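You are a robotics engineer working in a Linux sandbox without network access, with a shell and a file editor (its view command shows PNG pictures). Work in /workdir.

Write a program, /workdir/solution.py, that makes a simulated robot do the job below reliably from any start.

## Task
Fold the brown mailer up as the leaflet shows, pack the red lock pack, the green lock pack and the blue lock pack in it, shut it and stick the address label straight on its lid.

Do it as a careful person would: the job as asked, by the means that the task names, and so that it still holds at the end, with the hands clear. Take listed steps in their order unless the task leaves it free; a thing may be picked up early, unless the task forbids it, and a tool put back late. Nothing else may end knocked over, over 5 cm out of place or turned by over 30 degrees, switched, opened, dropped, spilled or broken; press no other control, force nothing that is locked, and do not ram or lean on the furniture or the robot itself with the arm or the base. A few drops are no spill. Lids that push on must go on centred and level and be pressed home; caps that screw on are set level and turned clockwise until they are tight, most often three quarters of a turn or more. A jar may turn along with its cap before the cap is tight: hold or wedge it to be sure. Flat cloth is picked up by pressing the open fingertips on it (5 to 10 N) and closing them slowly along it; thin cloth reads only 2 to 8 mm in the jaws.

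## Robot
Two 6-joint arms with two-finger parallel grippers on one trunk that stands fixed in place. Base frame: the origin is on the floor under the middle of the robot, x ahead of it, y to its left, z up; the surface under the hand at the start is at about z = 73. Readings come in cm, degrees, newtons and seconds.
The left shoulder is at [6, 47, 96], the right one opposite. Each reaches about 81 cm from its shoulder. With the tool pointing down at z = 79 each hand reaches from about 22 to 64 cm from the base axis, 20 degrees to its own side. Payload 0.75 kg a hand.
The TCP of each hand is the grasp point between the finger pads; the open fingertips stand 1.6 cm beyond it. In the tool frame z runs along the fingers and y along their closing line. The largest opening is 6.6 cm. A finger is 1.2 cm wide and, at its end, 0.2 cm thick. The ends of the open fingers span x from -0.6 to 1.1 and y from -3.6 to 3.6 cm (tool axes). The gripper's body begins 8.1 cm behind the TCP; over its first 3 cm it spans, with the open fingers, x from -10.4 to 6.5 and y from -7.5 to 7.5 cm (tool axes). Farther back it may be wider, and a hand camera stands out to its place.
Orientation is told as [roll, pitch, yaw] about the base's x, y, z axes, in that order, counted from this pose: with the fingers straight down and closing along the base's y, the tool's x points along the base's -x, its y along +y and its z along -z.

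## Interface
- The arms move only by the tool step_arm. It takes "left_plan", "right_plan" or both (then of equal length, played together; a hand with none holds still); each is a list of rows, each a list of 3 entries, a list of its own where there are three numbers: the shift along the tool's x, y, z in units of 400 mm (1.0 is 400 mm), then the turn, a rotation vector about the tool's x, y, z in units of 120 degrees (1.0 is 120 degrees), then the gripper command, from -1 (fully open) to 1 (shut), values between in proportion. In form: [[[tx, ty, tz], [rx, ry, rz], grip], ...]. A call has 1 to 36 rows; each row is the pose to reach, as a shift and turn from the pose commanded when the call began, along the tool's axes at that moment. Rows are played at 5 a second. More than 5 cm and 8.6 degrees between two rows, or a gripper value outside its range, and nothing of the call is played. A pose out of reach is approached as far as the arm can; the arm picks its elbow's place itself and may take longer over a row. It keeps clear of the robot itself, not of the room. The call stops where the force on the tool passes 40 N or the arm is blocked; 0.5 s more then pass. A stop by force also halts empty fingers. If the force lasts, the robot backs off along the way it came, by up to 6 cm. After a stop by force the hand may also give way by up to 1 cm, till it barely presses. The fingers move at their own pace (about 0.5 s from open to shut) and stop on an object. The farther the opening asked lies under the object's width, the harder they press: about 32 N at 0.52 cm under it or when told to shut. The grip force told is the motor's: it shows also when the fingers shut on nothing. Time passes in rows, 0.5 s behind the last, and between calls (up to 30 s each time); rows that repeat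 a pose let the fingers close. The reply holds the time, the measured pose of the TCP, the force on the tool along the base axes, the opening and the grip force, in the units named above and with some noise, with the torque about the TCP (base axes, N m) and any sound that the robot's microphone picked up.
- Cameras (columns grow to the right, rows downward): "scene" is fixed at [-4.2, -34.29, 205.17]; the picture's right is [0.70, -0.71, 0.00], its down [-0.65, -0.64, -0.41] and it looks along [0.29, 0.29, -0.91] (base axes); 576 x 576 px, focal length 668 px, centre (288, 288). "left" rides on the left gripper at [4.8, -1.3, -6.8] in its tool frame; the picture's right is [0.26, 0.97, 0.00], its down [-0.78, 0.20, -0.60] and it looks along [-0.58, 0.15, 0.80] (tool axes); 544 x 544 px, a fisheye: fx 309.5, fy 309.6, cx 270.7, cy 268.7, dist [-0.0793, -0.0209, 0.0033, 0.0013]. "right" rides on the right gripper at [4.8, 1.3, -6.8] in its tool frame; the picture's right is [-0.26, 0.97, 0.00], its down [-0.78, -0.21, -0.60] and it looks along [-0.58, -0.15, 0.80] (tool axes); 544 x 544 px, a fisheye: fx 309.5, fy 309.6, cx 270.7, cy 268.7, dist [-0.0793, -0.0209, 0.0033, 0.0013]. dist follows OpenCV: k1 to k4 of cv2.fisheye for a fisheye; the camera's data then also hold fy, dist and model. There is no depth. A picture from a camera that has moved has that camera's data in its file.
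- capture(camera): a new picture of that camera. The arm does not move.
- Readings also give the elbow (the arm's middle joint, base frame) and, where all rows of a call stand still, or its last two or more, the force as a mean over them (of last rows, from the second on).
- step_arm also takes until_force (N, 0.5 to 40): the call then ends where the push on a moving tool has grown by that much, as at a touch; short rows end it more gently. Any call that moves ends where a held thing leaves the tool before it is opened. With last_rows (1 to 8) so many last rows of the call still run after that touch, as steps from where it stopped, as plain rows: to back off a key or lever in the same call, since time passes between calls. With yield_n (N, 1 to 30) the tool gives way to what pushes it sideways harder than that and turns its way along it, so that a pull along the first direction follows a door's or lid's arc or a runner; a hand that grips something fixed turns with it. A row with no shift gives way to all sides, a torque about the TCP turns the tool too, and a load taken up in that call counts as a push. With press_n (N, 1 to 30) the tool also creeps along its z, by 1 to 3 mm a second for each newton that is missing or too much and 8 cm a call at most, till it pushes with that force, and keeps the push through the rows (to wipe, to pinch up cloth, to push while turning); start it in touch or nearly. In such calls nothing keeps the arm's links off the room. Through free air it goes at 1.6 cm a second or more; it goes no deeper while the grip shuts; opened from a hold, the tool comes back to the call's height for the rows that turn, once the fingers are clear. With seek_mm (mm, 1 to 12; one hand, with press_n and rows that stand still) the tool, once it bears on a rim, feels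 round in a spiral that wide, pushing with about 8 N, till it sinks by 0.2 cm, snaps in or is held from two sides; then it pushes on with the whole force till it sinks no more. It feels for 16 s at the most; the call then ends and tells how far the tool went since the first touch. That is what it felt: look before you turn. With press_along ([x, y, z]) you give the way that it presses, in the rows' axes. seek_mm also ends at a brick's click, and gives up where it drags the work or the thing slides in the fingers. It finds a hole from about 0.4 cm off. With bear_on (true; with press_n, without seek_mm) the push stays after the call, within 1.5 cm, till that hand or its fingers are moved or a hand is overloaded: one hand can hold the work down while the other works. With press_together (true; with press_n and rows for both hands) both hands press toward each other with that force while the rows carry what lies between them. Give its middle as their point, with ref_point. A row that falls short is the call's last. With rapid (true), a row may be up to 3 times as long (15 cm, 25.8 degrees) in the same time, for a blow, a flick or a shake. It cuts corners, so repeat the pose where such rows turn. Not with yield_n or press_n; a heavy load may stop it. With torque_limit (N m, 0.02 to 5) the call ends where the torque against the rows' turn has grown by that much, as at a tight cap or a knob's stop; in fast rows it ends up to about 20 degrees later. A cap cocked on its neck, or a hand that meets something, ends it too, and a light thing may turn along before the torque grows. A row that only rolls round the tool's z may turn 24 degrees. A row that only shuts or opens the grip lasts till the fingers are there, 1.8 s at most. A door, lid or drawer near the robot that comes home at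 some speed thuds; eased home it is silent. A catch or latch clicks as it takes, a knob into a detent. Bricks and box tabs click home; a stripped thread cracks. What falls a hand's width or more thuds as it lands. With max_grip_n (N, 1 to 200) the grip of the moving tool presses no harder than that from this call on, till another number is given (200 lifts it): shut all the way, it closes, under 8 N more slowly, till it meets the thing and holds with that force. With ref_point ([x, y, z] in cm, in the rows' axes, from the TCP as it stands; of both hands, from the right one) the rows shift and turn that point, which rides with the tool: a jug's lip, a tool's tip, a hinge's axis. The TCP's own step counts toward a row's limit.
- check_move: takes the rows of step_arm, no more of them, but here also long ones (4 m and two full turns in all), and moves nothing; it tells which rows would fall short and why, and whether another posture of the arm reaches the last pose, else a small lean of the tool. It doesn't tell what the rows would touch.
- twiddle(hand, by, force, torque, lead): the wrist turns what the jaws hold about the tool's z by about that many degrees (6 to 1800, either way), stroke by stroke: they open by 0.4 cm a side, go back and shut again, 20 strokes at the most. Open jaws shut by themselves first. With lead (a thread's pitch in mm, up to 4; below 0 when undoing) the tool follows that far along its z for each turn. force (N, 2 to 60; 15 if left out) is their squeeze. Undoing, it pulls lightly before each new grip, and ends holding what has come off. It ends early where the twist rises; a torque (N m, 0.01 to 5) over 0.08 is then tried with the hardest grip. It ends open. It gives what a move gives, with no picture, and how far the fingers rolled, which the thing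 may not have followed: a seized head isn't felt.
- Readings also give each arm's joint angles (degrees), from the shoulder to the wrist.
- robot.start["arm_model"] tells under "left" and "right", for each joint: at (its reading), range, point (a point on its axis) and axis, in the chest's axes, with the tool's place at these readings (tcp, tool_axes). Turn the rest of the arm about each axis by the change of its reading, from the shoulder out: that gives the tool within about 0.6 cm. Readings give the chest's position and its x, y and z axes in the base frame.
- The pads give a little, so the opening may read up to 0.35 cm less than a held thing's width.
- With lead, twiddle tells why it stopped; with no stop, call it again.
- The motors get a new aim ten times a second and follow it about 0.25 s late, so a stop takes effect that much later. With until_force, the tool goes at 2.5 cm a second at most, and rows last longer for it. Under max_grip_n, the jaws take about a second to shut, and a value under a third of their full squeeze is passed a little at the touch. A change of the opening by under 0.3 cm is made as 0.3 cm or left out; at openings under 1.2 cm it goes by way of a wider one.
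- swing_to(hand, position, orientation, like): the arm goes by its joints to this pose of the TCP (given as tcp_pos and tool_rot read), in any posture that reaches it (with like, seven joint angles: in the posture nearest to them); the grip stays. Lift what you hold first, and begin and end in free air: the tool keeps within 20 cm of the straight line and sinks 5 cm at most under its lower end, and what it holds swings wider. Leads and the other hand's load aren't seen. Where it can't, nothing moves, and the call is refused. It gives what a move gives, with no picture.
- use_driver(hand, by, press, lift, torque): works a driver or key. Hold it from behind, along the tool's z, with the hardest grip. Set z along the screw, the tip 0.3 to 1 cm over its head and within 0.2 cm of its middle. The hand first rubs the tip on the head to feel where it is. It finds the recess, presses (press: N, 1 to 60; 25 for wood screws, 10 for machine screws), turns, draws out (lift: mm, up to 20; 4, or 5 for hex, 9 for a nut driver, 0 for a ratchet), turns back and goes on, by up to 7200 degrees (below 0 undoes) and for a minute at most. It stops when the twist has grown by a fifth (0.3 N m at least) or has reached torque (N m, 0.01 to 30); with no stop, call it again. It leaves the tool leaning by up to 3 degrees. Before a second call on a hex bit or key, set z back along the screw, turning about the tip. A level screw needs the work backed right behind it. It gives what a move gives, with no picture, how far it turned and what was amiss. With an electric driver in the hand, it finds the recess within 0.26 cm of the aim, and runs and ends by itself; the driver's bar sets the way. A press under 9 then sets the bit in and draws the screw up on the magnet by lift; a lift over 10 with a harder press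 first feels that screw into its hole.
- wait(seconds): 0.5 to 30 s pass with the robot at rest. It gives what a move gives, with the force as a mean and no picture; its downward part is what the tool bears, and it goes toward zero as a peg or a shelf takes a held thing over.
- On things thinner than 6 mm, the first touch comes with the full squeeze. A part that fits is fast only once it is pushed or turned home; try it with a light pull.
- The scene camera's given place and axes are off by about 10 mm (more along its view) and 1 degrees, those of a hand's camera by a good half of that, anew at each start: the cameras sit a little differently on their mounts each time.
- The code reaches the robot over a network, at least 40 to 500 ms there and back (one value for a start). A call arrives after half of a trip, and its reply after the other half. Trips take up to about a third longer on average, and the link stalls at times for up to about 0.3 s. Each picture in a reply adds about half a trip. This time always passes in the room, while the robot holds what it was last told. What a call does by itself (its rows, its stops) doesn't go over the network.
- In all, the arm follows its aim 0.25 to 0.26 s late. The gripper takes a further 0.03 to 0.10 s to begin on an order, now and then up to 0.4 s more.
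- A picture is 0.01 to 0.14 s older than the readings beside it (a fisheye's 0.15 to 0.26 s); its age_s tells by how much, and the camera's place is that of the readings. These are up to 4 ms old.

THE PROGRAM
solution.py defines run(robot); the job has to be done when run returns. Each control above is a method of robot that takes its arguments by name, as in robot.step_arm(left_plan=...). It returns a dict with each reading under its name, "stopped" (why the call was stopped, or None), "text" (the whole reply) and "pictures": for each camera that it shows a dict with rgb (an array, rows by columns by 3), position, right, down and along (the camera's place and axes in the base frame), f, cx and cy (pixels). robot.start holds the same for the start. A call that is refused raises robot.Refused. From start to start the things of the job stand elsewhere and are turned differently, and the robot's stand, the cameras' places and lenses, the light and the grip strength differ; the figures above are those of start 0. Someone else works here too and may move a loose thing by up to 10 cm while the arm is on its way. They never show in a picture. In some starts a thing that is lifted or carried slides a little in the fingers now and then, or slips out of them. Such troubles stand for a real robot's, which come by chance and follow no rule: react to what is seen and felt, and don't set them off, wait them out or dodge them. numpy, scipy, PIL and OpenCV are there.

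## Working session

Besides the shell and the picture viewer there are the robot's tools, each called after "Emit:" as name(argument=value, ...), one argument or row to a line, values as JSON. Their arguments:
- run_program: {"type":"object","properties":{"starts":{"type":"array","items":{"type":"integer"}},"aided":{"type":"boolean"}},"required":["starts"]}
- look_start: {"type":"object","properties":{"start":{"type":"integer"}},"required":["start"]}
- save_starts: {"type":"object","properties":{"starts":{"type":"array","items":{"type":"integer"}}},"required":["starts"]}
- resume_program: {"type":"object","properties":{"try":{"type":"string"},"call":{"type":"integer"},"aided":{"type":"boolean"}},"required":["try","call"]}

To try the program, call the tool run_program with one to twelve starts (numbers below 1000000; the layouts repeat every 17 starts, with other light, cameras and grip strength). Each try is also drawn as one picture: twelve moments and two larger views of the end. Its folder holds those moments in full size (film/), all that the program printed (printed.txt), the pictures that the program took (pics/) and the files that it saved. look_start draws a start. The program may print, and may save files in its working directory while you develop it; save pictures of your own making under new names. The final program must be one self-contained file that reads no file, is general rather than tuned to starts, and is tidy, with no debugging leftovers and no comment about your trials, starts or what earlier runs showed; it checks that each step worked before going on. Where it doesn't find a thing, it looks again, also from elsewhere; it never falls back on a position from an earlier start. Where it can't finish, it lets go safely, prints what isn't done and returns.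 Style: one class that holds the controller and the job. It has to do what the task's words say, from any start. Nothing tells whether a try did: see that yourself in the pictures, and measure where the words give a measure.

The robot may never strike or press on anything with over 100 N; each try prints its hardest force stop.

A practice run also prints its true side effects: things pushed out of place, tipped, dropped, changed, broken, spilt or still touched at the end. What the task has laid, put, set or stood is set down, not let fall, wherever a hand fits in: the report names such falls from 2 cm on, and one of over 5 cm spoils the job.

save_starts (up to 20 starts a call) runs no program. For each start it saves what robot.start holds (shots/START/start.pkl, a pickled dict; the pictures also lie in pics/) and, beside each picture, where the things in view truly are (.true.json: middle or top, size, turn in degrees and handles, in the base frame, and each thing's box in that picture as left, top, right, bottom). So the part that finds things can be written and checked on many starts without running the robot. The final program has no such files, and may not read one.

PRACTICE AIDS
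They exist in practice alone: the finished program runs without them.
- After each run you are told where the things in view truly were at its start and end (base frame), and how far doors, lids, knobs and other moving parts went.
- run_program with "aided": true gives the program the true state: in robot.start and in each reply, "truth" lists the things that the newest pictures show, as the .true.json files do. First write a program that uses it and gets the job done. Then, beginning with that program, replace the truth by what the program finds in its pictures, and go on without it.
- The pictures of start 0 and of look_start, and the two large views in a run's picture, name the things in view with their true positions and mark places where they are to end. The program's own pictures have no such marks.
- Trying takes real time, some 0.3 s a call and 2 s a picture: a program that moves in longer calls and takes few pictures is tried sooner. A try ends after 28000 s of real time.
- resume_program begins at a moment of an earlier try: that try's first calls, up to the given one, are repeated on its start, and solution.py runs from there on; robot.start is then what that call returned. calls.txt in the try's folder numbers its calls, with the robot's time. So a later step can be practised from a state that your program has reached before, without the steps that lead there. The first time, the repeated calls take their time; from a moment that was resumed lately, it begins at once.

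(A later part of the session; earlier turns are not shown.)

```bash
cd /workdir && for r in runs/098_*; do echo "## $r"; sed -n '/== fold_front @/,/== fold_back @/p' $r/out.txt | grep -E "bear|pic|look.*back" | cut -c1-170 ; grep slid $r/out.txt | tr '\n' ' '; echo; done | head -120; tail -20 runs/098_start41/out.txt
```

```text
## runs/098_start34
   slid blue True [0.21 0.28 0.  ]    slid red True [0.05 0.08 0.  ]    slid green True [0.19 0.09 0.  ] 
## runs/098_start35
  pic39 : Lwing 6, Router 1, lid 6, Rback ear -1, Rfront ear -27, back 85 | box 30.4 1.1 73.4 1.0 tilt 1
   bear 10 129 [-9.1, 9.8, 13.1]
   bear 14.0 139 [3.5, 3.9, 8.7]
   bear 18.0 146 [1.0, 2.3, 15.1]
   bear 22.0 151 [-1.5, 5.8, 21.7]
   bear 24 153 [-2.2, 5.6, 7.1]
   bear 21 154 [-2.7, 4.2, 6.6]
   bear 18 155 [-0.9, 2.2, 5.8]
   bear 15 158 [-8.7, 15.3, 32.8]
   bear 12.0 166 [-4.5, 8.8, 24.1]
  pic40 : Lwing 6, Lback ear -79, lid -69, Lfront ear -27, front 90 | box 30.6 1.0 73.1 1.0 tilt 0
  look42 [30.6  1.1] 0.5 err [-0.   0.1 -0.5] back 92/None lid -32/None Lback ear -45/-45 Rback ear -46/-45 Lwing 12/12 front 90/None
   slid blue True [ 0.03 -0.41  0.  ]    slid green True [-0.24 -0.32  0.  ]    slid red True [ 0.15 -0.45  0.  ] 
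## runs/098_start37
  pic43 : Lwing 7, lid 8, Router 1, Rback ear 1, Rfront ear -19, back 83 | box 30.4 1.5 73.3 1.0 tilt 1
   bear 10 135 [0.6, 4.7, 14.1]
   bear 14.0 143 [0.6, 2.5, 12.5]
   bear 18.0 149 [-1.1, 3.8, 18.1]
   bear 22.0 151 [-4.7, 6.4, 6.1]
   bear 19.0 152 [-3.3, 5.4, 6.4]
   bear 16.0 155 [-7.9, 10.8, 34.8]
   bear 13.0 158 [-4.3, 7.7, 26.1]
   bear 17.0 165 [-4.7, 5.8, 30.2]
   bear 18.6 167 [-6.8, 6.7, 35.7]
  pic44 : Lwing 7, Lback ear -78, lid -69, Lfront ear -19, front 88 | box 30.6 1.4 73.1 0.0 tilt 0
  look46 [30.6  0.9] 1.7 err [ 0.2 -0.4  0.7] back 89/None lid -31/-32 Lback ear -40/-40 Rback ear -40/-40 Lwing 15/15 front 88/None
   slid blue True [ 0.09 -0.34  0.  ]    slid green True [-0.14 -0.11  0.  ]    slid red True [ 0.06 -0.22  0.  ] 
## runs/098_start40
   slid green True [-0.2   0.04  0.  ]    slid blue True [0.18 0.1  0.  ]    slid red True [0.26 0.16 0.  ] 
## runs/098_start41

## runs/098_start43
  pic43 : Lwing 4, Router 2, lid 6, Rfront ear -26, back 85 | box 30.6 1.7 73.4 1.0 tilt 2
   bear 10 134 [-7.9, 10.9, 11.1]
   bear 14.0 142 [3.3, 1.6, 9.5]
   bear 18.0 148 [1.0, 3.4, 15.7]
   bear 22.0 152 [-3.3, 9.1, 33.4]
   bear 19.0 156 [-2.0, 7.8, 24.9]
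   bear 23.0 158 [-2.3, 5.3, 7.8]
   bear 20.0 166 [-5.1, 5.3, 29.1]
  pic44 : Lwing 3, Lback ear -79, lid -70, Lfront ear -26 | box 30.7 1.6 73.1 1.0 tilt 0
  look46 [30.4  1.3] 1.4 err [-0.3 -0.3  0.4] back 92/None lid -32/-33 Lback ear -45/-45 Rback ear -46/-45 Lwing 10/10 front 90/None
   slid blue False [0. 0. 0.]    slid green False [0. 0. 0.]    slid red False [0. 0. 0.]    slid red False [0. 0. 0.]    slid red False [0. 0. 0.]    slid green True [-3.66  1.21  0.  ] 
## runs/098_start44
  pic51 : Lwing 6, lid 7, Router 2, Rfront ear -20, back 83 | box 30.0 -1.7 73.4 1.0 tilt 2
   bear 10 125 [-6.6, 12.7, 17.1]
   bear 14.0 139 [-0.5, 6.6, 14.7]
   bear 18.0 148 [0.4, 3.5, 16.2]
   bear 22.0 154 [-2.5, 5.8, 23.8]
   bear 24 156 [-4.5, 6.6, 6.2]
   bear 21 157 [-3.6, 5.4, 6.4]
   bear 18 158 [-0.7, 3.0, 4.9]
   bear 15 161 [-6.5, 11.4, 33.9]
   bear 12.0 165 [-11.2, 13.3, 28.9]
   bear 11.8 169 [-5.7, 9.9, 24.9]
  pic52 : Lwing 6, Lback ear -79, lid -69, Lfront ear -20, front 89 | box 30.1 -1.8 73.1 1.0 tilt 0
  look54 [29.5 -1.6] 0.6 err [-0.6  0.2 -0.4] back 92/None lid -33/-33 Lback ear -45/-45 Rback ear -45/-45 Lwing 13/12 front 88/None
   slid red False [0. 0. 0.]    slid green False [0. 0. 0.] 
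## runs/098_start45
   slid red False [0. 0. 0.]    slid green False [0. 0. 0.] 
## runs/098_start47
  pic42 : Lwing 6, lid 5, Router 1, Rfront ear -34, back 86 | box 31.2 1.8 73.3 1.0 tilt 1
   bear 10 144 [2.1, 5.5, 10.3]
   bear 14.0 149 [-1.4, 6.2, 16.9]
   bear 18.0 153 [-5.7, 11.3, 33.7]
   bear 15.0 156 [-4.6, 10.3, 26.4]
   bear 15.7 158 [-5.0, 5.7, 7.5]
   bear 12.7 161 [-9.5, 12.4, 32.9]
   bear 9.7 167 [-7.5, 11.4, 25.5]
  pic43 : Lwing 7, Lback ear -79, lid -69, Lfront ear -34, front 92 | box 31.3 1.7 73.1 1.0 tilt 0
  look45 [31.   1.3] 0.7 err [-0.3 -0.4 -0.3] back 93/None lid -32/None Lback ear -45/-45 Rback ear -45/-45 Lwing 13/13 front 92/None
   slid green False [0. 0. 0.]    slid red False [0. 0. 0.]    slid blue False [0. 0. 0.] 
## runs/098_start49
  pic44 : Lwing 6, Router 1, lid 6, Rfront ear -36, back 86 | box 30.4 -0.9 73.4 1.0 tilt 1
   bear 10 131 [-9.9, 11.4, 10.6]
   bear 14.0 140 [4.7, 2.2, 6.4]
   bear 18.0 147 [0.5, 2.7, 14.8]
   bear 22.0 152 [0.6, 3.0, 22.1]
   bear 24 153 [-3.7, 6.4, 5.8]
   bear 21 154 [-2.3, 4.0, 5.6]
   bear 18 157 [-5.2, 11.0, 34.7]
   bear 15.0 163 [-3.6, 7.0, 22.1]
   bear 19.0 168 [-6.6, 7.5, 35.9]
  pic45 : Lwing 4, Lback ear -79, lid -69, Lfront ear -35, front 93 | box 30.6 -0.9 73.1 0.0 tilt 0
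  look47 [30.6 -1.1] 0.2 err [ 0.1 -0.2  0.2] back 93/None lid -32/None Lback ear -45/-45 Rback ear -45/-45 Lwing 11/12 front 92/None
   slid blue False [0. 0. 0.]    slid green False [0. 0. 0.]    slid red False [0. 0. 0.]    slid red False [0. 0. 0.]    slid red False [0. 0. 0.]    slid green False [0. 0. 0.]    slid blue False [0. 0. 0.] 
## runs/098_start53
  pic43 : Lwing 4, Router 1, lid 5, Rfront ear -12, back 86 | box 30.3 1.1 73.4 1.0 tilt 1
   bear 10 132 [1.8, 6.7, 14.6]
   bear 14.0 142 [-3.7, 6.9, 17.5]
   bear 18.0 150 [-2.5, 5.2, 16.6]
   bear 22.0 152 [-5.0, 7.7, 8.0]
   bear 19.0 154 [-3.4, 4.2, 6.4]
   bear 16.0 155 [-3.6, 4.2, 6.5]
   bear 13.0 158 [-8.2, 13.8, 36.4]
   bear 10.0 163 [-4.3, 9.5, 25.0]
   bear 14.0 168 [-5.9, 7.3, 31.4]
  pic44 : Lwing 2, Lback ear -79, Lfront ear -12, lid -68, front 86 | box 30.4 1.0 73.1 1.0 tilt 0
  look46 [30.3  0.9] 1.2 err [-0.1 -0.1  0.2] back 93/None lid -32/None Lback ear -45/-45 Rback ear -46/-45 Lwing 9/9 front 86/None
   slid green False [0. 0. 0.]    slid blue False [0. 0. 0.]    slid red True [-0.23  0.1   0.  ] 
## runs/098_start56
   slid blue False [0. 0. 0.]    slid red False [0. 0. 0.]    slid green True [0.14 0.02 0.  ] 
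   calibrated [ 0.7 -0.2 -0.6  0.5 -0.4  0.3  0.3 -0.2] [1.  1.3 1.3 1.1 1.3 0.8 1.6 1.  0.5 0.8] {'left': array([-0.09,  0.41, -0.52, -0.8 , -0.27, -0.6 ]), 'right': array([ 1.  ,  0.36, -0.3 , -2.43, -2.51,  0.21])} {'left': array([ 0.95,  0.06, -0.96]), 'right': array([0.29, 0.25, 0.27])}
== survey @22 t=33.9 13:42
FailedError there is no room to put the blue pack aside
  pic15 :  | box 30.5 -5.2 73.1 37.0 tilt 0
   ?26 {'l reach': 1.4}
  pic18 :  | box 30.5 -5.2 73.1 37.0 tilt 0
end @30 t=42.2
```

```bash
cd /workdir && for s in 35 47 43 49; do echo "#### $s"; sed -n '/== fold_back @/,/side left clicks/p' runs/098_start$s/out.txt | grep -vE "edges|catch|clamp|\?" | sed 's/(the readings.*//' | cut -c1-175; done
```

```text
#### 35
== fold_back @172 t=418.0 13:54
  look44 [37.3  1.1] -0.3 err [ 0.1 -0.  -0.3]
   roll 44 True 5.91
  look46 [37.3  0.2] -1.1 err [-0.  -0.1 -0.1] Linner 13/14 back 84/None
   roll 44 True 5.84
  look48 [37.5  0.9] 0.4 err [ 0.   0.  -0.6] Rinner 13/14 back 83/None
== open_sides @202 t=491.6 13:56
  pic50 : Lfront ear 150, Rtop 1, Rinner 14, Rfront ear -27, front 83, Ltop -1, Rback ear -45, back 86 | box 37.7 1.1 73.2 1.0 tilt 0
  pic52 : Lback ear 147, Rtop 1, Rinner 14, Lfront ear 90, Rfront ear -27, back 86, Rback ear -45, Ltop -1 | box 37.6 1.2 73.1 1.0 tilt 0
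  look54 [37.7  1.1] 1.0 err [ 0.1 -0.1 -0. ] Lfront ear 69/70 Lback ear 80/83 front 81/None back 83/None lid -40/None Linner 12/14
== fold_left_ears @221 t=542.3 13:57
  look55 [37.6  1.4] 1.2 err [ 0.2 -0.1  0.2] lid -40/None Linner 12/None
  [6.9 6.7] l tip [-0.3   7.18  6.61] miss [ 0.48  0.29 -0.11] F [-5.  8.  6.] w 6.57
  pic56 : Linner 35, Ltop 64, Rfront ear -9, front 92, Router 1, Louter 90, Lfront ear 90, Lback ear 90, back 83, Rtop 1 | box 37.7 1.6 73.1 0.0 tilt 0
  [6.7 6.7] l tip [-0.52  6.96  6.38] miss [ 0.26  0.23 -0.31] F [-0. -1.  5.] w 0.46
  [5.8 6.7] l tip [-0.51  5.87  6.5 ] miss [ 0.28  0.11 -0.19] F [-6.  9.  2.] w 0.49
  [5.6 6.7] l tip [-0.49  5.82  6.57] miss [ 0.27  0.2  -0.1 ] F [  7. -11.  -2.] w 6.6
  [5.3 4.8] l tip [-0.47  5.44  4.78] miss [0.29 0.13 0.01] F [-6.  9.  4.] w 4.62
  pic57 : Linner 42, Ltop 78, Louter 88, Lfront ear 90, Lback ear 89, Rfront ear -9, front 91, Router 1, Rtop 1, back 84 | box 37.7 1.6 73.1 1.0 tilt 0
  [7.3 1.3] l tip [-0.56  7.55  1.12] miss [ 0.22  0.28 -0.17] F [ 1. -2.  4.] w 2.67
   !237 [584.3] stopped in row 2 (right hand): the force on the tool passed its limit at 40 N 
  [9.  1.6] l tip [-0.54  9.5   1.06] miss [ 0.01 -0.01 -0.01] F [-2.  4.  3.] w 0.89
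  pic58 : Louter 90, Linner 110, Lfront ear 90, Ltop 71, Lback ear 90, Rfront ear -9, front 91, Router 1, Rtop 1, back 85 | box 37.9 1.6 73.1 0.0 tilt 0
   side left clicks 0 [0.64 0.71 0.63]
#### 47
== fold_back @181 t=388.3 13:53
   !183 [395.3] stopped in row 11 (right hand): the force on the tool passed its limit at 40 N 
  look47 [33.7  1.4] 0.4 err [-0.3 -0.4  0.4]
  look49 [37.7  1.4] 0.1 err [-0.2 -0.4  0.1]
   roll 44 False 4.56
  look51 [37.7  1.1] 0.0 err [-0.2 -0.5  0. ] Linner 1/1 back 83/None
   !212 [452.6] stopped in row 7 (left hand): the held thing left the tool; the commanded pose is now the measured one
   roll 44 False 4.28
  look53 [37.9  0.6] 0.1 err [-0.2 -0.6  0.1] Linner 1/1 back 82/None
   roll 44 True 5.81
  look55 [38.   0.1] -0.5 err [-0.2 -0.5 -0.5] Linner 15/15 back 82/None
   roll 44 True 5.82
  look57 [38.1  0.6] 0.1 err [-0.3 -0.5  0.1] Rinner 13/13 back 82/None
== open_sides @242 t=512.7 13:56
  pic59 : Lfront ear 145, Rtop 1, Rinner 13, Rfront ear -33, front 84, Rback ear -45, back 85 | box 38.5 1.3 73.1 0.0 tilt 0
  pic61 : Lback ear 150, Rtop 1, Rinner 13, Rfront ear -33, back 83, Lfront ear 79, Rback ear -45 | box 38.5 1.3 73.1 0.0 tilt 0
  look63 [38.2  0.7] 0.5 err [-0.3 -0.6  0.5] Lfront ear 61/62 Lback ear 80/82 front 82/None back 82/None lid -40/None Linner 14/15
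== fold_left_ears @261 t=559.0 13:58
  look64 [38.1  1.1] 0.5 err [-0.2 -0.5  0.5] lid -39/None Linner 14/None
  [6.9 6.7] l tip [-0.86  6.95  6.54] miss [-0.08  0.03 -0.17] F [-5.  7.  3.] w 6.59
  pic65 : Rfront ear -10, front 92, Router 1, Lfront ear 65, Lback ear 82, back 83, Rtop 1, Louter 2, lid -40, Lwing 17 | box 38.6 1.7 73.1 0.0 tilt 0
  [6.7 6.7] l tip [-0.92  6.94  6.38] miss [-0.12  0.19 -0.3 ] F [0. 1. 2.] w 0.49
  [5.8 6.7] l tip [-0.84  5.57  6.65] miss [-0.03 -0.18 -0.04] F [-6. 10.  1.] w 0.49
  [5.6 6.7] l tip [-0.83  5.74  6.46] miss [-0.03  0.11 -0.21] F [  7. -12.  -4.] w 6.58
  [5.3 4.8] l tip [-0.81  5.22  4.71] miss [-0.   -0.08 -0.08] F [-6.  9.  2.] w 4.61
  pic66 : Lfront ear 83, Lback ear 82, Rfront ear -10, front 92, Router 1, Louter 2, Ltop 31, Rtop 1, back 83, Linner 17 | box 38.6 1.7 73.1 0.0 tilt 0
  [7.3 1.3] l tip [-0.84  7.48  1.09] miss [-0.03  0.13 -0.2 ] F [ 0. -2.  3.] w 2.52
  [9.  1.6] l tip [-0.77  9.21  1.02] miss [ 0.04  0.24 -0.58] F [  6. -11.  -5.] w 0.2
  pic67 : Lfront ear 90, Louter 2, Lback ear 82, Rfront ear -10, front 92, Ltop 31, Linner 17, Rtop 1, back 83 | box 38.8 1.8 73.2 0.0 tilt 0
   side left clicks 0 [0.65 0.7  0.75]
#### 43
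== fold_back @188 t=437.1 13:54
   !190 [444.0] stopped in row 10 (right hand): the force on the tool passed its limit at 40 N 
  look48 [32.   1.4] 0.9 err [-0.1 -0.4 -0.1]
  look50 [36.9  1.4] 1.6 err [-0.2 -0.4  0.6]
   roll 44 False 4.52
  look52 [37.   0.8] 1.2 err [-0.3 -0.5  0.2] Linner 0/0 back 83/None
   roll 44 False 4.45
  look54 [37.2  0.6] 1.1 err [-0.2 -0.3  0.1] Linner 13/14 back 83/None
   roll 44 True 5.78
  look56 [37.4  1.3] 1.2 err [-0.2 -0.3  0.2] Rinner 13/14 back 83/None
== open_sides @237 t=548.9 13:57
  pic58 : Lfront ear 144, Rtop 1, Rinner 14, Rfront ear -26, front 82, Rback ear -45, Lback ear -45 | box 37.7 1.8 73.1 1.0 tilt 0
  pic60 : Lback ear 146, Rtop 1, Rinner 14, Rfront ear -26, Lfront ear 81, back 86, Rback ear -45 | box 37.7 1.8 73.1 1.0 tilt 0
  look62 [37.5  1.4] 1.7 err [-0.2 -0.4  0.7] Lfront ear 77/80 Lback ear 78/81 front 81/None back 84/None lid -40/None Linner 13/14
== fold_left_ears @256 t=596.5 13:58
  look63 [37.4  1.8] 1.6 err [-0.2 -0.2  0.6] lid -40/None Linner 13/None
  [6.9 6.7] l tip [-0.64  7.18  6.66] miss [ 0.16  0.28 -0.07] F [-6.  8.  7.] w 6.56
  pic64 : Linner 31, Ltop 62, Rfront ear -19, front 92, Louter 90, Lfront ear 90, Lback ear 90, Rtop 1, back 82 | box 37.7 2.1 73.1 1.0 tilt 0
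  [6.7 6.7] l tip [-0.67  6.9   6.61] miss [ 0.13  0.22 -0.1 ] F [ 3. -3.  4.] w 0.34
  [5.8 6.7] l tip [-0.74  5.96  6.59] miss [ 0.06  0.12 -0.12] F [-5. 10.  3.] w 0.34
  [5.6 6.7] l tip [-0.78  5.7   6.73] miss [0.02 0.08 0.05] F [  7. -12.  -2.] w 6.6
  [5.3 4.8] l tip [-0.77  5.37  4.88] miss [0.02 0.08 0.08] F [-5.  9.  5.] w 4.62
  pic65 : Ltop 76, Linner 43, Louter 89, Lfront ear 90, Lback ear 89, Rfront ear -18, front 91, Rtop 1, back 83 | box 37.7 2.1 73.1 1.0 tilt 0
  [7.3 1.3] l tip [-0.96  6.88  1.52] miss [-0.15 -0.43  0.2 ] F [ 2. -7.  7.] w 2.55
  [9.  1.6] l tip [-0.87  8.98  1.67] miss [-0.07  0.02  0.07] F [  7. -10.  -3.] w 0.85
  pic66 : Linner 110, Louter 90, Lfront ear 90, Ltop 70, Lback ear 90, Rfront ear -20, front 91, Rtop 1, back 86 | box 37.9 2.2 73.1 1.0 tilt 0
   !275 [641.5] heard: click, click
  latch 7 l tip [-1.4   9.13  0.45] miss [-0.59  0.09 -0.45] F [-2.  1. 11.] w 0.92
  pic67 : Louter 90, Linner 98, Lfront ear 90, Ltop 82, Lback ear 90, Rfront ear -20, front 91, Rtop 1, back 88 | box 37.6 2.3 73.1 2.0 tilt 0
   side left clicks 2 [0.88 0.63 0.61]
#### 49
== fold_back @190 t=433.3 13:55
  look49 [36.8 -1.3] -0.4 err [ 0.2 -0.3 -0.4]
   roll 44 True 5.88
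  look51 [36.8 -2.2] -1.6 err [ 0.2 -0.4 -0.6] Linner 11/13 back 86/None
   roll 44 True 5.62
  look53 [36.9 -2.8] -1.9 err [ 0.2 -0.4  0.1] Linner 25/25 back 86/None
   roll 44 True 5.66
  look55 [37.  -2.5] -1.6 err [ 0.2 -0.4  0.4] Rinner 18/18 back 86/None
== open_sides @230 t=525.5 13:57
  pic57 : Lfront ear 148, Rtop 1, Rinner 18, Rfront ear -35, front 84, Rback ear -45, back 87 | box 37.0 -2.0 73.2 -1.0 tilt 0
  pic59 : Lback ear 148, Rtop 1, Rinner 18, Lfront ear 86, back 85, Rfront ear -35, Rback ear -45 | box 36.9 -2.0 73.2 -1.0 tilt 0
  look61 [37.1 -2.3] -1.1 err [ 0.2 -0.4 -0.1] Lfront ear 73/75 Lback ear 78/81 front 83/None back 84/None lid -38/-38 Linner 24/25
== fold_left_ears @249 t=574.0 13:58
  look62 [36.9 -1.9] -1.0 err [ 0.1 -0.2  0. ] lid -38/None Linner 26/None
  [6.9 6.7] l tip [-0.53  7.03  6.87] miss [0.25 0.13 0.17] F [-5.  8.  6.] w 6.6
  pic63 : Linner 49, Ltop 48, Rfront ear -16, front 92, Louter 90, Lfront ear 90, Lback ear 90, Rtop 1, back 83 | box 36.9 -1.6 73.1 -1.0 tilt 0
  [6.7 6.7] l tip [-0.72  6.84  6.76] miss [0.08 0.16 0.05] F [ 3. -4.  1.] w 0.36
  [5.8 6.7] l tip [-0.78  5.72  6.74] miss [ 0.02 -0.07  0.04] F [-7. 11.  3.] w 0.41
  [5.6 6.7] l tip [-0.78  5.64  6.81] miss [0.02 0.02 0.12] F [  7. -13.  -2.] w 6.58
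  [5.3 4.8] l tip [-0.84  5.37  4.89] miss [-0.04  0.05  0.09] F [-5.  8.  3.] w 4.56
  pic64 : Linner 56, Ltop 66, Louter 86, Lfront ear 89, Lback ear 89, Rfront ear -16, front 91, Rtop 1, back 83 | box 36.9 -1.6 73.1 -1.0 tilt 0
  [7.3 1.3] l tip [-0.94  7.24  1.24] miss [-0.14 -0.01 -0.06] F [ 1. -2.  5.] w 2.71
  [9.  1.6] l tip [-0.82  9.28  1.14] miss [-0.01  0.31 -0.46] F [ 6. -9. -4.] w 0.84
  pic65 : Louter 90, Linner 110, Lfront ear 90, Ltop 70, Lback ear 90, Rfront ear -16, front 91, Rtop 1, back 83 | box 37.1 -1.5 73.2 -1.0 tilt 0
  latch 7 l tip [-0.99  9.27  0.63] miss [-0.18  0.25 -0.27] F [-0. -0. 13.] w 0.91
  pic66 : Louter 90, Linner 107, Lfront ear 90, Ltop 73, Lback ear 90, Rfront ear -16, front 91, Rtop 1, back 83 | box 37.1 -1.4 73.1 -1.0 tilt 0
  latch 10 l tip [-0.73  9.28  0.78] miss [ 0.07  0.26 -0.12] F [-1.  2. 14.] w 0.91
  pic67 : Louter 90, Linner 103, Lfront ear 90, Ltop 77, Lback ear 90, Rfront ear -16, front 91, Rtop 1, back 84 | box 37.2 -1.4 73.1 -1.0 tilt 0
  latch 13 l tip [-0.54  9.25  1.35] miss [0.25 0.23 0.45] F [-3.  7. 22.] w 0.91
  pic68 : Louter 90, Linner 101, Lfront ear 90, Ltop 79, Lback ear 90, Rfront ear -16, front 90, Rtop 1, back 84 | box 37.2 -1.4 73.1 -1.0 tilt 0
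   !278 [635.1] heard: click, click
  latch 16 l tip [-0.45  9.26  1.47] miss [0.34 0.25 0.57] F [-3.  6. 22.] w 0.91
  pic69 : Louter 90, Linner 101, Lfront ear 90, Ltop 79, Lback ear 90, Rfront ear -16, front 90, Rtop 1, back 88 | box 37.2 -1.4 73.1 -1.0 tilt 0
   side left clicks 2 [0.86 0.58 0.54]
```

```bash
cd /workdir && wc -l src/* && cat src/00_head.py src/10_motion.py
```

```text
   140 src/00_head.py
   245 src/10_motion.py
   341 src/20_vision.py
   137 src/25_things.py
   111 src/30_hands.py
   198 src/40_packs.py
   283 src/50_fold.py
   149 src/60_shut.py
   131 src/70_label.py
   238 src/80_job.py
  1973 total
"""Fold the brown mailer, pack the three lock packs, shut it and label it.

Lengths are in cm and angles in degrees. A pose is a 4 x 4 matrix. The box frame lies
on the table under the middle of the mailer's base, with X toward the lid and Y to the
left. Hand poses in it are written for either hand alike, with Y toward that hand's side.
"""
import re
from itertools import islice

import cv2
import numpy as np
from scipy.ndimage import binary_dilation, gaussian_filter, map_coordinates
from scipy.optimize import least_squares
from scipy.spatial import ConvexHull
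from scipy.spatial.transform import Rotation

SIDE = {'left': 1, 'right': -1}
OTHER = {'left': 'right', 'right': 'left'}
TABLE = 73.0
CARD = 0.3
OPEN = 6.6
PACK = np.array([7.2, 4.8, 2.0])
LABEL = np.array([9.0, 6.0, 0.0])
FEEDER = np.array([12.0, 12.0, 7.5])
PLATFORM = np.array([18.0, 83.7])  # the x and z of the upper front edge of the robot's own platform
COLOURS = ('red', 'green', 'blue')
JOINTS = [0, 1, 3, 4, 5, 6]
PLAY = np.array([0.14, 0.76, 0.48, 0.15, 0.2, 0.13])  # how far friction lets each joint trail
STIFFNESS = np.array([130, 500, 500, 140, 140, 60])  # of each joint, in N cm a degree
TIPS = np.array([[0.77, 3.4, 1.6], [0.77, -3.4, 1.6]])  # corners of the open fingers, in the tool frame
DOWN = np.diag([-1.0, 1.0, -1.0])
UP = np.array([0.0, 0.0, 1.0])


def turn(vector):
    return Rotation.from_rotvec(np.array(vector, float), degrees=True).as_matrix()


def turn_of(rotation):
    return Rotation.from_matrix(rotation).as_rotvec(degrees=True)


def tool_axes(angles):
    return Rotation.from_euler('xyz', angles, degrees=True).as_matrix() @ DOWN


def frame(rotation=None, origin=(0, 0, 0)):
    pose = np.eye(4)
    if rotation is not None:
        pose[:3, :3] = rotation
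    pose[:3, 3] = origin
    return pose


def on_table(x, y, yaw):
    return frame(turn([0, 0, yaw]), [x, y, TABLE])


FLOOR = on_table(0, 0, 0)


def heading(pose):
    return np.degrees(np.arctan2(pose[1, 0], pose[0, 0]))


def inverse(pose):
    return frame(pose[:3, :3].T, -pose[:3, :3].T @ pose[:3, 3])


def carry(pose, points):
    return np.asarray(points, float) @ pose[:3, :3].T + pose[:3, 3]


def unit(vectors):
    vectors = np.asarray(vectors, float)
    return vectors / (np.linalg.norm(vectors, axis=-1, keepdims=True) + 1e-12)


def between(a, b, share):
    swing = turn(share * turn_of(a[:3, :3].T @ b[:3, :3]))
    return frame(a[:3, :3] @ swing, a[:3, 3] + share * (b[:3, 3] - a[:3, 3]))


def apart(a, b):
    """Distance and angle between two poses."""
    return np.linalg.norm(a[:3, 3] - b[:3, 3]), np.linalg.norm(turn_of(a[:3, :3].T @ b[:3, :3]))


def sin(angle):
    return np.sin(np.radians(angle))


def cos(angle):
    return np.cos(np.radians(angle))


def corners(size):
    """The corners of a block that stands on the origin."""
    return np.array([[x, y, z] for x in (-0.5, 0.5) for y in (-0.5, 0.5) for z in (0, 1)]) * size


def outside(outline, points):
    """How far each point lies outside the convex hull of an outline in the plane (below 0: inside)."""
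    sides = ConvexHull(outline[:, :2]).equations
    return (points[..., :2] @ sides[:, :2].T + sides[:, 2]).max(-1)


def blank_panels():
    """The flat blank. Each panel: parent, crease's distance, outward direction, outline."""
    def both(half):
        return half + [(x, -y) for x, y in half[::-1]]

    ear = [(6.3, 9), (6.3, 14.2), (6.6, 14.45), (10.55, 14.45), (11.95, 12.1), (12.1, 9)]
    wing = [(12.5, 8.2), (13.1, 10), (14.2, 11.35), (15.6, 12.45), (17.5, 13.6), (21.1, 13.6), (23.05, 8.2)]
    inner = [(-5.7, 16.3), (-5.5, 22.55), (-4.3, 22.55), (-4.1, 22.85), (-2.2, 22.85), (-1.9, 22.55)]
    inner += [(-x, y) for x, y in inner[::-1]]
    panels = {
        'base': (None, 0, (0, 0), both([(-5.9, 9.33), (5.9, 9.33)])),
        'front': ('base', 5.9, (-1, 0), both([(-11.0, 0.01), (-12.2, 1.3), (-12.2, 9), (-5.9, 9)])),
        'back': ('base', 5.9, (1, 0), both([(5.9, 9), (12.2, 9)])),
        'lid': ('back', 12.2, (1, 0), both([(12.2, 8.2), (23.7, 8.2)])),
        'tuck': ('lid', 23.7, (1, 0), both([(23.7, 7.75), (27.4, 7.75), (28.8, 7.2), (29.35, 5.8)])),
    }
    for side, s in SIDE.items():
        for name, parent, crease, outline in (
                ('front ear', 'front', 9.0, [(-x, y) for x, y in ear]),
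                ('back ear', 'back', 9.0, ear),
                ('wing', 'lid', 8.2, wing),
                ('outer', 'base', 9.33, [(-6.05, 9.33), (-6.05, 15.64), (6.05, 15.64), (6.05, 9.33)]),
                ('top', f'{side} outer', 15.64, [(-6.05, 15.64), (-5.7, 16.3), (5.7, 16.3), (6.05, 15.64)]),
                ('inner', f'{side} top', 16.3, inner)):
            panels[f'{side} {name}'] = (parent, crease, (0, s), [(x, s * y) for x, y in outline])
    return panels


PANELS = blank_panels()
NAMES = list(PANELS)
Failed = RuntimeError  # a step could not be done


class MailerJob:
    """Drives the two arms through the job and watches the work with the hand cameras."""

    def __init__(self, robot):
        self.robot = robot
        self.now = robot.start
        self.chain, self.mount, self.sent, self.aim, self.width = {}, {}, {}, {}, {}
        self.offset = {hand: np.zeros(6) for hand in SIDE}  # true joint angles less the read ones
        self.sag = {hand: 0.2 * np.eye(6)[1] for hand in SIDE}  # where the joints rest beside their command
        self.slack = {hand: np.zeros(6) for hand in SIDE}  # the side of its play each joint is driven on
        self.force = {hand: np.zeros(3) for hand in SIDE}  # what each fingertip is meant to push with
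        self.bend = {hand: np.zeros(6) for hand in SIDE}  # how far that force bends the joints
        self.mount_error = {hand: frame() for hand in SIDE}
        self.grey = {}
        self.box = on_table(28, 0, 0)
        self.fold = dict.fromkeys(NAMES, 0.0)
        self.line = 0.0  # the y on which the mailer is worked on
        self.leftmost = 0.0  # the greatest y on which a pack is known to have the table under it
        self.packs = {}
        self.label = None  # its pose on the feeder
        self.swing = frame()  # how the right hand is turned aside about the fingertip that holds the label
        self.clicks = 0
        self.prepare_blank()
        for hand in SIDE:
            self.chain[hand] = self.read_chain(robot.start['arm_model'][hand])
            self.mount[hand] = inverse(self.read_pose(hand)) @ self.camera_pose(robot.start['pictures'][hand])
            self.width[hand] = OPEN
            self.sent[hand] = self.read_pose(hand)
            self.aim[hand] = self.joints(hand)

    # ------------------------------------------------------------------ arms

    def read_chain(self, model):
        axes = unit(np.array(model['axis'])[JOINTS])
        chest = np.array(self.now['chest position'])
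        tool = Rotation.from_matrix(np.array(model['tool_axes']).T).as_matrix()
        return dict(zero=np.array(model['at'])[JOINTS], limits=np.array(model['range'])[JOINTS],
                    points=np.array(model['point'])[JOINTS] + chest, axes=axes,
                    cross=np.array([np.cross(np.eye(3), axis) for axis in axes]),
                    tool=frame(tool, np.array(model['tcp']) + chest))

    def forward(self, hand, joints, jacobian=False):
        chain = self.chain[hand]
        rotation, origin, points, axes = np.eye(3), np.zeros(3), [], []
        for point, axis, cross, angle in zip(chain['points'], chain['axes'], chain['cross'], joints - chain['zero']):
            points.append(rotation @ point + origin)
            axes.append(rotation @ axis)
            step = np.eye(3) + sin(angle) * cross + (1 - cos(angle)) * cross @ cross
            origin = origin + rotation @ (point - step @ point)
            rotation = rotation @ step
        pose = frame(rotation, origin) @ chain['tool']
        if not jacobian:
            return pose
        return pose, np.vstack([np.cross(axes, pose[:3, 3] - np.array(points)).T, np.transpose(axes)])

    def solve(self, hand, goal, joints=None):
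        """Joint angles for a tool pose, as near to it as the arm gets with its elbow and wrist bent the usual way."""
        limits = self.chain[hand]['limits']
        low = np.maximum(limits[:, 0] + 2, [-180, -180, 12, -160, 12, -180]) + self.offset[hand]
        high = np.minimum(limits[:, 1] - 1.5, [180, 180, 180, 160, 180, 180]) + self.offset[hand]
        if joints is None:
            joints = np.array([45, 25, 85, 0, 70, 45.0])
            twist = (inverse(self.forward(hand, joints)) @ goal)[:2, :2]
            spin = np.degrees(np.arctan2(twist[1, 0] - twist[0, 1], np.trace(twist)))
            joints[5] += spin * np.sign(self.chain[hand]['axes'][5] @ self.chain[hand]['tool'][:3, 2])
            tries = [self.solve(hand, goal, np.clip(joints + [0, 0, 0, 0, 0, lap], low, high))
                     for lap in (0, -360, 360) if abs(joints[5] + lap) < 260]
            return min(tries, key=lambda joints: np.dot(apart(self.forward(hand, joints), goal), [5, 1]))
        weight = np.array([1, 1, 1, 12, 12, 12])
        for _ in range(40):
            pose, jacobian = self.forward(hand, joints, True)
            miss = np.r_[goal[:3, 3] - pose[:3, 3], np.radians(turn_of(goal[:3, :3] @ pose[:3, :3].T))] * weight
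            jacobian = jacobian * weight[:, None]
            pull = jacobian.T @ miss
            jacobian[:, ((joints <= low) & (pull < 0)) | ((joints >= high) & (pull > 0))] = 0
            step = np.degrees(np.linalg.solve(jacobian.T @ jacobian + 0.3 * np.eye(6), jacobian.T @ miss))
            joints = np.clip(joints + step * min(1, 15 / (np.abs(step).max() + 1e-9)), low, high)
            if np.abs(step).max() < 0.01:
                break
        return joints

    def route(self, hand, way):
        """The waypoints, with more between them where a wide turn has to follow the wrist's own joints."""
        last, joints, route = (self.aimed(hand), self.width[hand]), self.aim[hand] + self.offset[hand], []
        for pose, width, force in way:
            goal = self.solve(hand, pose)
            count = int(np.abs(goal - joints)[3:].max() / 21) + 1
            for share in np.arange(1, count) / count:
                turned = self.forward(hand, joints + share * (goal - joints))[:3, :3]
                route.append((frame(turned, between(last[0], pose, share)[:3, 3]), last[1] + share * (width - last[1]), force))
            route.append((pose, width, force))
            last, joints = (pose, width), goal
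        return route

    def read_pose(self, hand):
        return frame(tool_axes(self.now[hand + '_tool_rot']), self.now[hand + '_tcp_pos'])

    def joints(self, hand, pose=None):
        """The joint angles as read, refined by the finer reading of the tool's pose."""
        goal = self.read_pose(hand) if pose is None else pose
        joints = np.array(self.now[hand + '_joint angles'])[JOINTS]
        weight = np.array([1, 1, 1, 20, 20, 20])
        for _ in range(4):
            pose, jacobian = self.forward(hand, joints, True)
            miss = np.r_[goal[:3, 3] - pose[:3, 3], np.radians(turn_of(goal[:3, :3] @ pose[:3, :3].T))] * weight
            jacobian = jacobian * weight[:, None]
            joints = joints + np.degrees(np.linalg.solve(jacobian.T @ jacobian + np.eye(6), jacobian.T @ miss))
        return joints

    def tool(self, hand):
        """Where the tool truly is."""
        return self.forward(hand, self.joints(hand) + self.offset[hand])

    def aimed(self, hand):
        """Where the tool was last meant to be."""
        return self.forward(hand, self.aim[hand] + self.offset[hand])

    def move(self, left=None, right=None, pace=3.0, touching=False, rest=0, **options):
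        """Take the hands through their waypoints, each (pose, opening, force); False if that was cut short.

        In free air the way starts from the measured pose, and what is missed at its end
        corrects the estimate of the sag.
        """
        ways = {hand: way if isinstance(way, list) else [way]
                for hand, way in (('left', left), ('right', right)) if way is not None}
        if not touching:
            self.restart(ways)
            ways = {hand: self.route(hand, way) for hand, way in ways.items()}
        last = {hand: (self.aimed(hand), self.width[hand], self.force[hand]) for hand in ways}
        rows = []
        for index in range(max(map(len, ways.values()))):
            goal = {hand: way[min(index, len(way) - 1)] for hand, way in ways.items()}
            gaps = np.array([[*apart(last[hand][0], goal[hand][0]), np.linalg.norm(goal[hand][2] - last[hand][2])]
                             for hand in ways])
            count = max(1, int(np.ceil((gaps / [pace, min(7.0, 6 * pace), 4.0]).max() - 0.02)))
            for share in np.arange(1, count + 1) / count:
                rows.append({})
                for hand in ways:
                    width, force = (a + share * (b - a) for a, b in zip(last[hand][1:], goal[hand][1:]))
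                    rows[-1][hand] = self.lead(hand, between(last[hand][0], goal[hand][0], share), force), width
            last = goal
        done = self.play(rows + rows[-1:] * rest, **options)
        if not done:
            holding = {hand: (self.aimed(hand), self.width[hand], 0.8 * self.force[hand])
                       for hand in SIDE if hand not in ways and self.force[hand].any()}
            self.restart(SIDE)
            if holding:
                self.move(**holding, touching=True)
        elif not touching:
            for hand in ways:
                miss = np.clip(self.joints(hand) - self.aim[hand], -1, 1)
                self.sag[hand] = np.clip(self.sag[hand] + 0.25 * miss * np.abs(self.slack[hand]), -2, 2)
        return done

    def restart(self, hands):
        for hand in hands:
            self.aim[hand], self.force[hand], self.bend[hand] = self.joints(hand), np.zeros(3), np.zeros(6)

    def lead(self, hand, pose, force):
        """The command that brings the tool from its last aim to this true pose, pushing with this force.

        The joints are led by what the force bends them and by their friction's play.
        """
        joints = self.solve(hand, pose, self.aim[hand] + self.offset[hand]) - self.offset[hand]
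        bend = self.forward(hand, joints, True)[1].T @ np.r_[force, np.cross(1.6 * pose[:3, 2], force)] / STIFFNESS
        step = joints + bend - self.aim[hand] - self.bend[hand]
        self.slack[hand] = np.clip(self.slack[hand] + step / 0.1, -1, 1)
        self.aim[hand], self.force[hand], self.bend[hand] = joints, force, bend
        lever = np.linalg.norm((pose[:3, 3] - 12 * pose[:3, 2] - self.chain[hand]['points'][1])[:2]) / 50
        shoulder = np.eye(6)[1] * (lever - 0.8)  # the shoulder sags and sticks more, the farther the arm reaches
        return self.forward(hand, joints + bend - self.sag[hand] - shoulder + (PLAY + 0.55 * shoulder) * self.slack[hand])

    def play(self, rows, resume=3, **options):
        """Send rows of {hand: (command, opening)}, split to the limits of step_arm; False if they were cut short.

        Card that slides between the jaws stops a call as a lost thing does, so the rows go on after such a stop.
        """
        last, steps = {hand: self.sent[hand] for hand in rows[0]}, []
        for row in rows:
            gaps = np.array([apart(last[hand], row[hand][0]) for hand in row])
            count = max(1, int(np.ceil((gaps / [4.8, 8.4]).max())))
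            steps += [{hand: (between(last[hand], pose, (k + 1) / count), width) for hand, (pose, width) in row.items()}
                      for k in range(count)]
            last = {hand: row[hand][0] for hand in row}
        idle = {hand: (self.sent[hand], self.width[hand]) for hand in SIDE if hand not in last}
        for first in range(0, len(steps), 36):
            part, plans = steps[first:first + 36], {}
            for hand in last:
                shifts = [(inverse(self.sent[hand]) @ row[hand][0], row[hand][1]) for row in part]
                plans[hand + '_plan'] = [[(shift[:3, 3] / 40).tolist(), (turn_of(shift[:3, :3]) / 120).tolist(),
                                          float(np.clip(1 - 2 * width / OPEN, -1, 1))] for shift, width in shifts]
            self.now = self.robot.step_arm(**plans, **options)
            self.clicks += self.now['text'].count('click')
            for hand in last:
                self.sent[hand], self.width[hand] = part[-1][hand]
                if f'{hand} hand out of reach' in self.now['text']:
                    self.restart([hand])
                    self.sent[hand] = self.lead(hand, self.tool(hand), np.zeros(3))
            if self.now['stopped']:  # a stop takes the commands of both hands back to where they are
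                self.sent = {hand: self.read_pose(hand) for hand in SIDE}
            lost = re.search(r'in row (\d+).*left the tool', self.now['text'])
            if lost and resume:
                rest = steps[first + int(lost[1]) - 1:]
                return (not idle or self.play([idle], resume - 1)) and self.play(rest, resume - 1, **options)
            if self.now['stopped'] or 'out of reach' in self.now['text']:
                return False
        return True

    def go(self, left=None, right=None, within=0.25, **options):
        """Move through free air, then take up what the hands still miss."""
        ways = {hand: way if isinstance(way, list) else [way]
                for hand, way in (('left', left), ('right', right)) if way is not None}
        done = self.move(**ways, **options)
        for _ in range(2):
            off = {hand: way[-1] for hand, way in ways.items() if apart(self.tool(hand), self.aimed(hand))[0] > within}
            if done and off:
                done = self.move(**off)
        return done

    def grip(self, hand, width, **options):
        self.play([{hand: (self.sent[hand], width)}] * 3, **options)

    def tip(self, hand, point, angles, width=0.0, finger=0, place=None, force=(0, 0, 0)):
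        """The waypoint that puts a fingertip on a point of the box frame (Y toward this hand's side).

        The angles are the wrist's lean toward its own side, its lean ahead and its spin. Finger -1
        is the one on the hand's own side at no spin, 1 the other, 0 the middle between them.
        """
        s = -SIDE[hand]
        rotation = Rotation.from_euler('XYZ', np.multiply(angles, [s, 1, s]), degrees=True).as_matrix() @ DOWN
        end = [0.25, s * finger * (width / 2 + 0.1), 1.6]
        pose = frame(rotation, np.array(point, float) * [1, -s, 1] - rotation @ end)
        place = self.box if place is None else place
        return place @ pose, width, place[:3, :3] @ np.multiply(force, [1, -s, 1])

    def tip_at(self, hand, finger=0):
        """Where that fingertip is, in the same terms."""
        s = -SIDE[hand]
        end = [0.25, s * finger * (self.now[hand + '_width'] / 2 + 0.1), 1.6]
        return carry(inverse(self.box) @ self.tool(hand), end) * [1, -s, 1]

    def shifted(self, hand, shift, width=None, force=(0, 0, 0)):
        """The waypoint that lies this far, in base axes, from the last aim."""
        return frame(None, shift) @ self.aimed(hand), self.width[hand] if width is None else width, np.array(force, float)
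```

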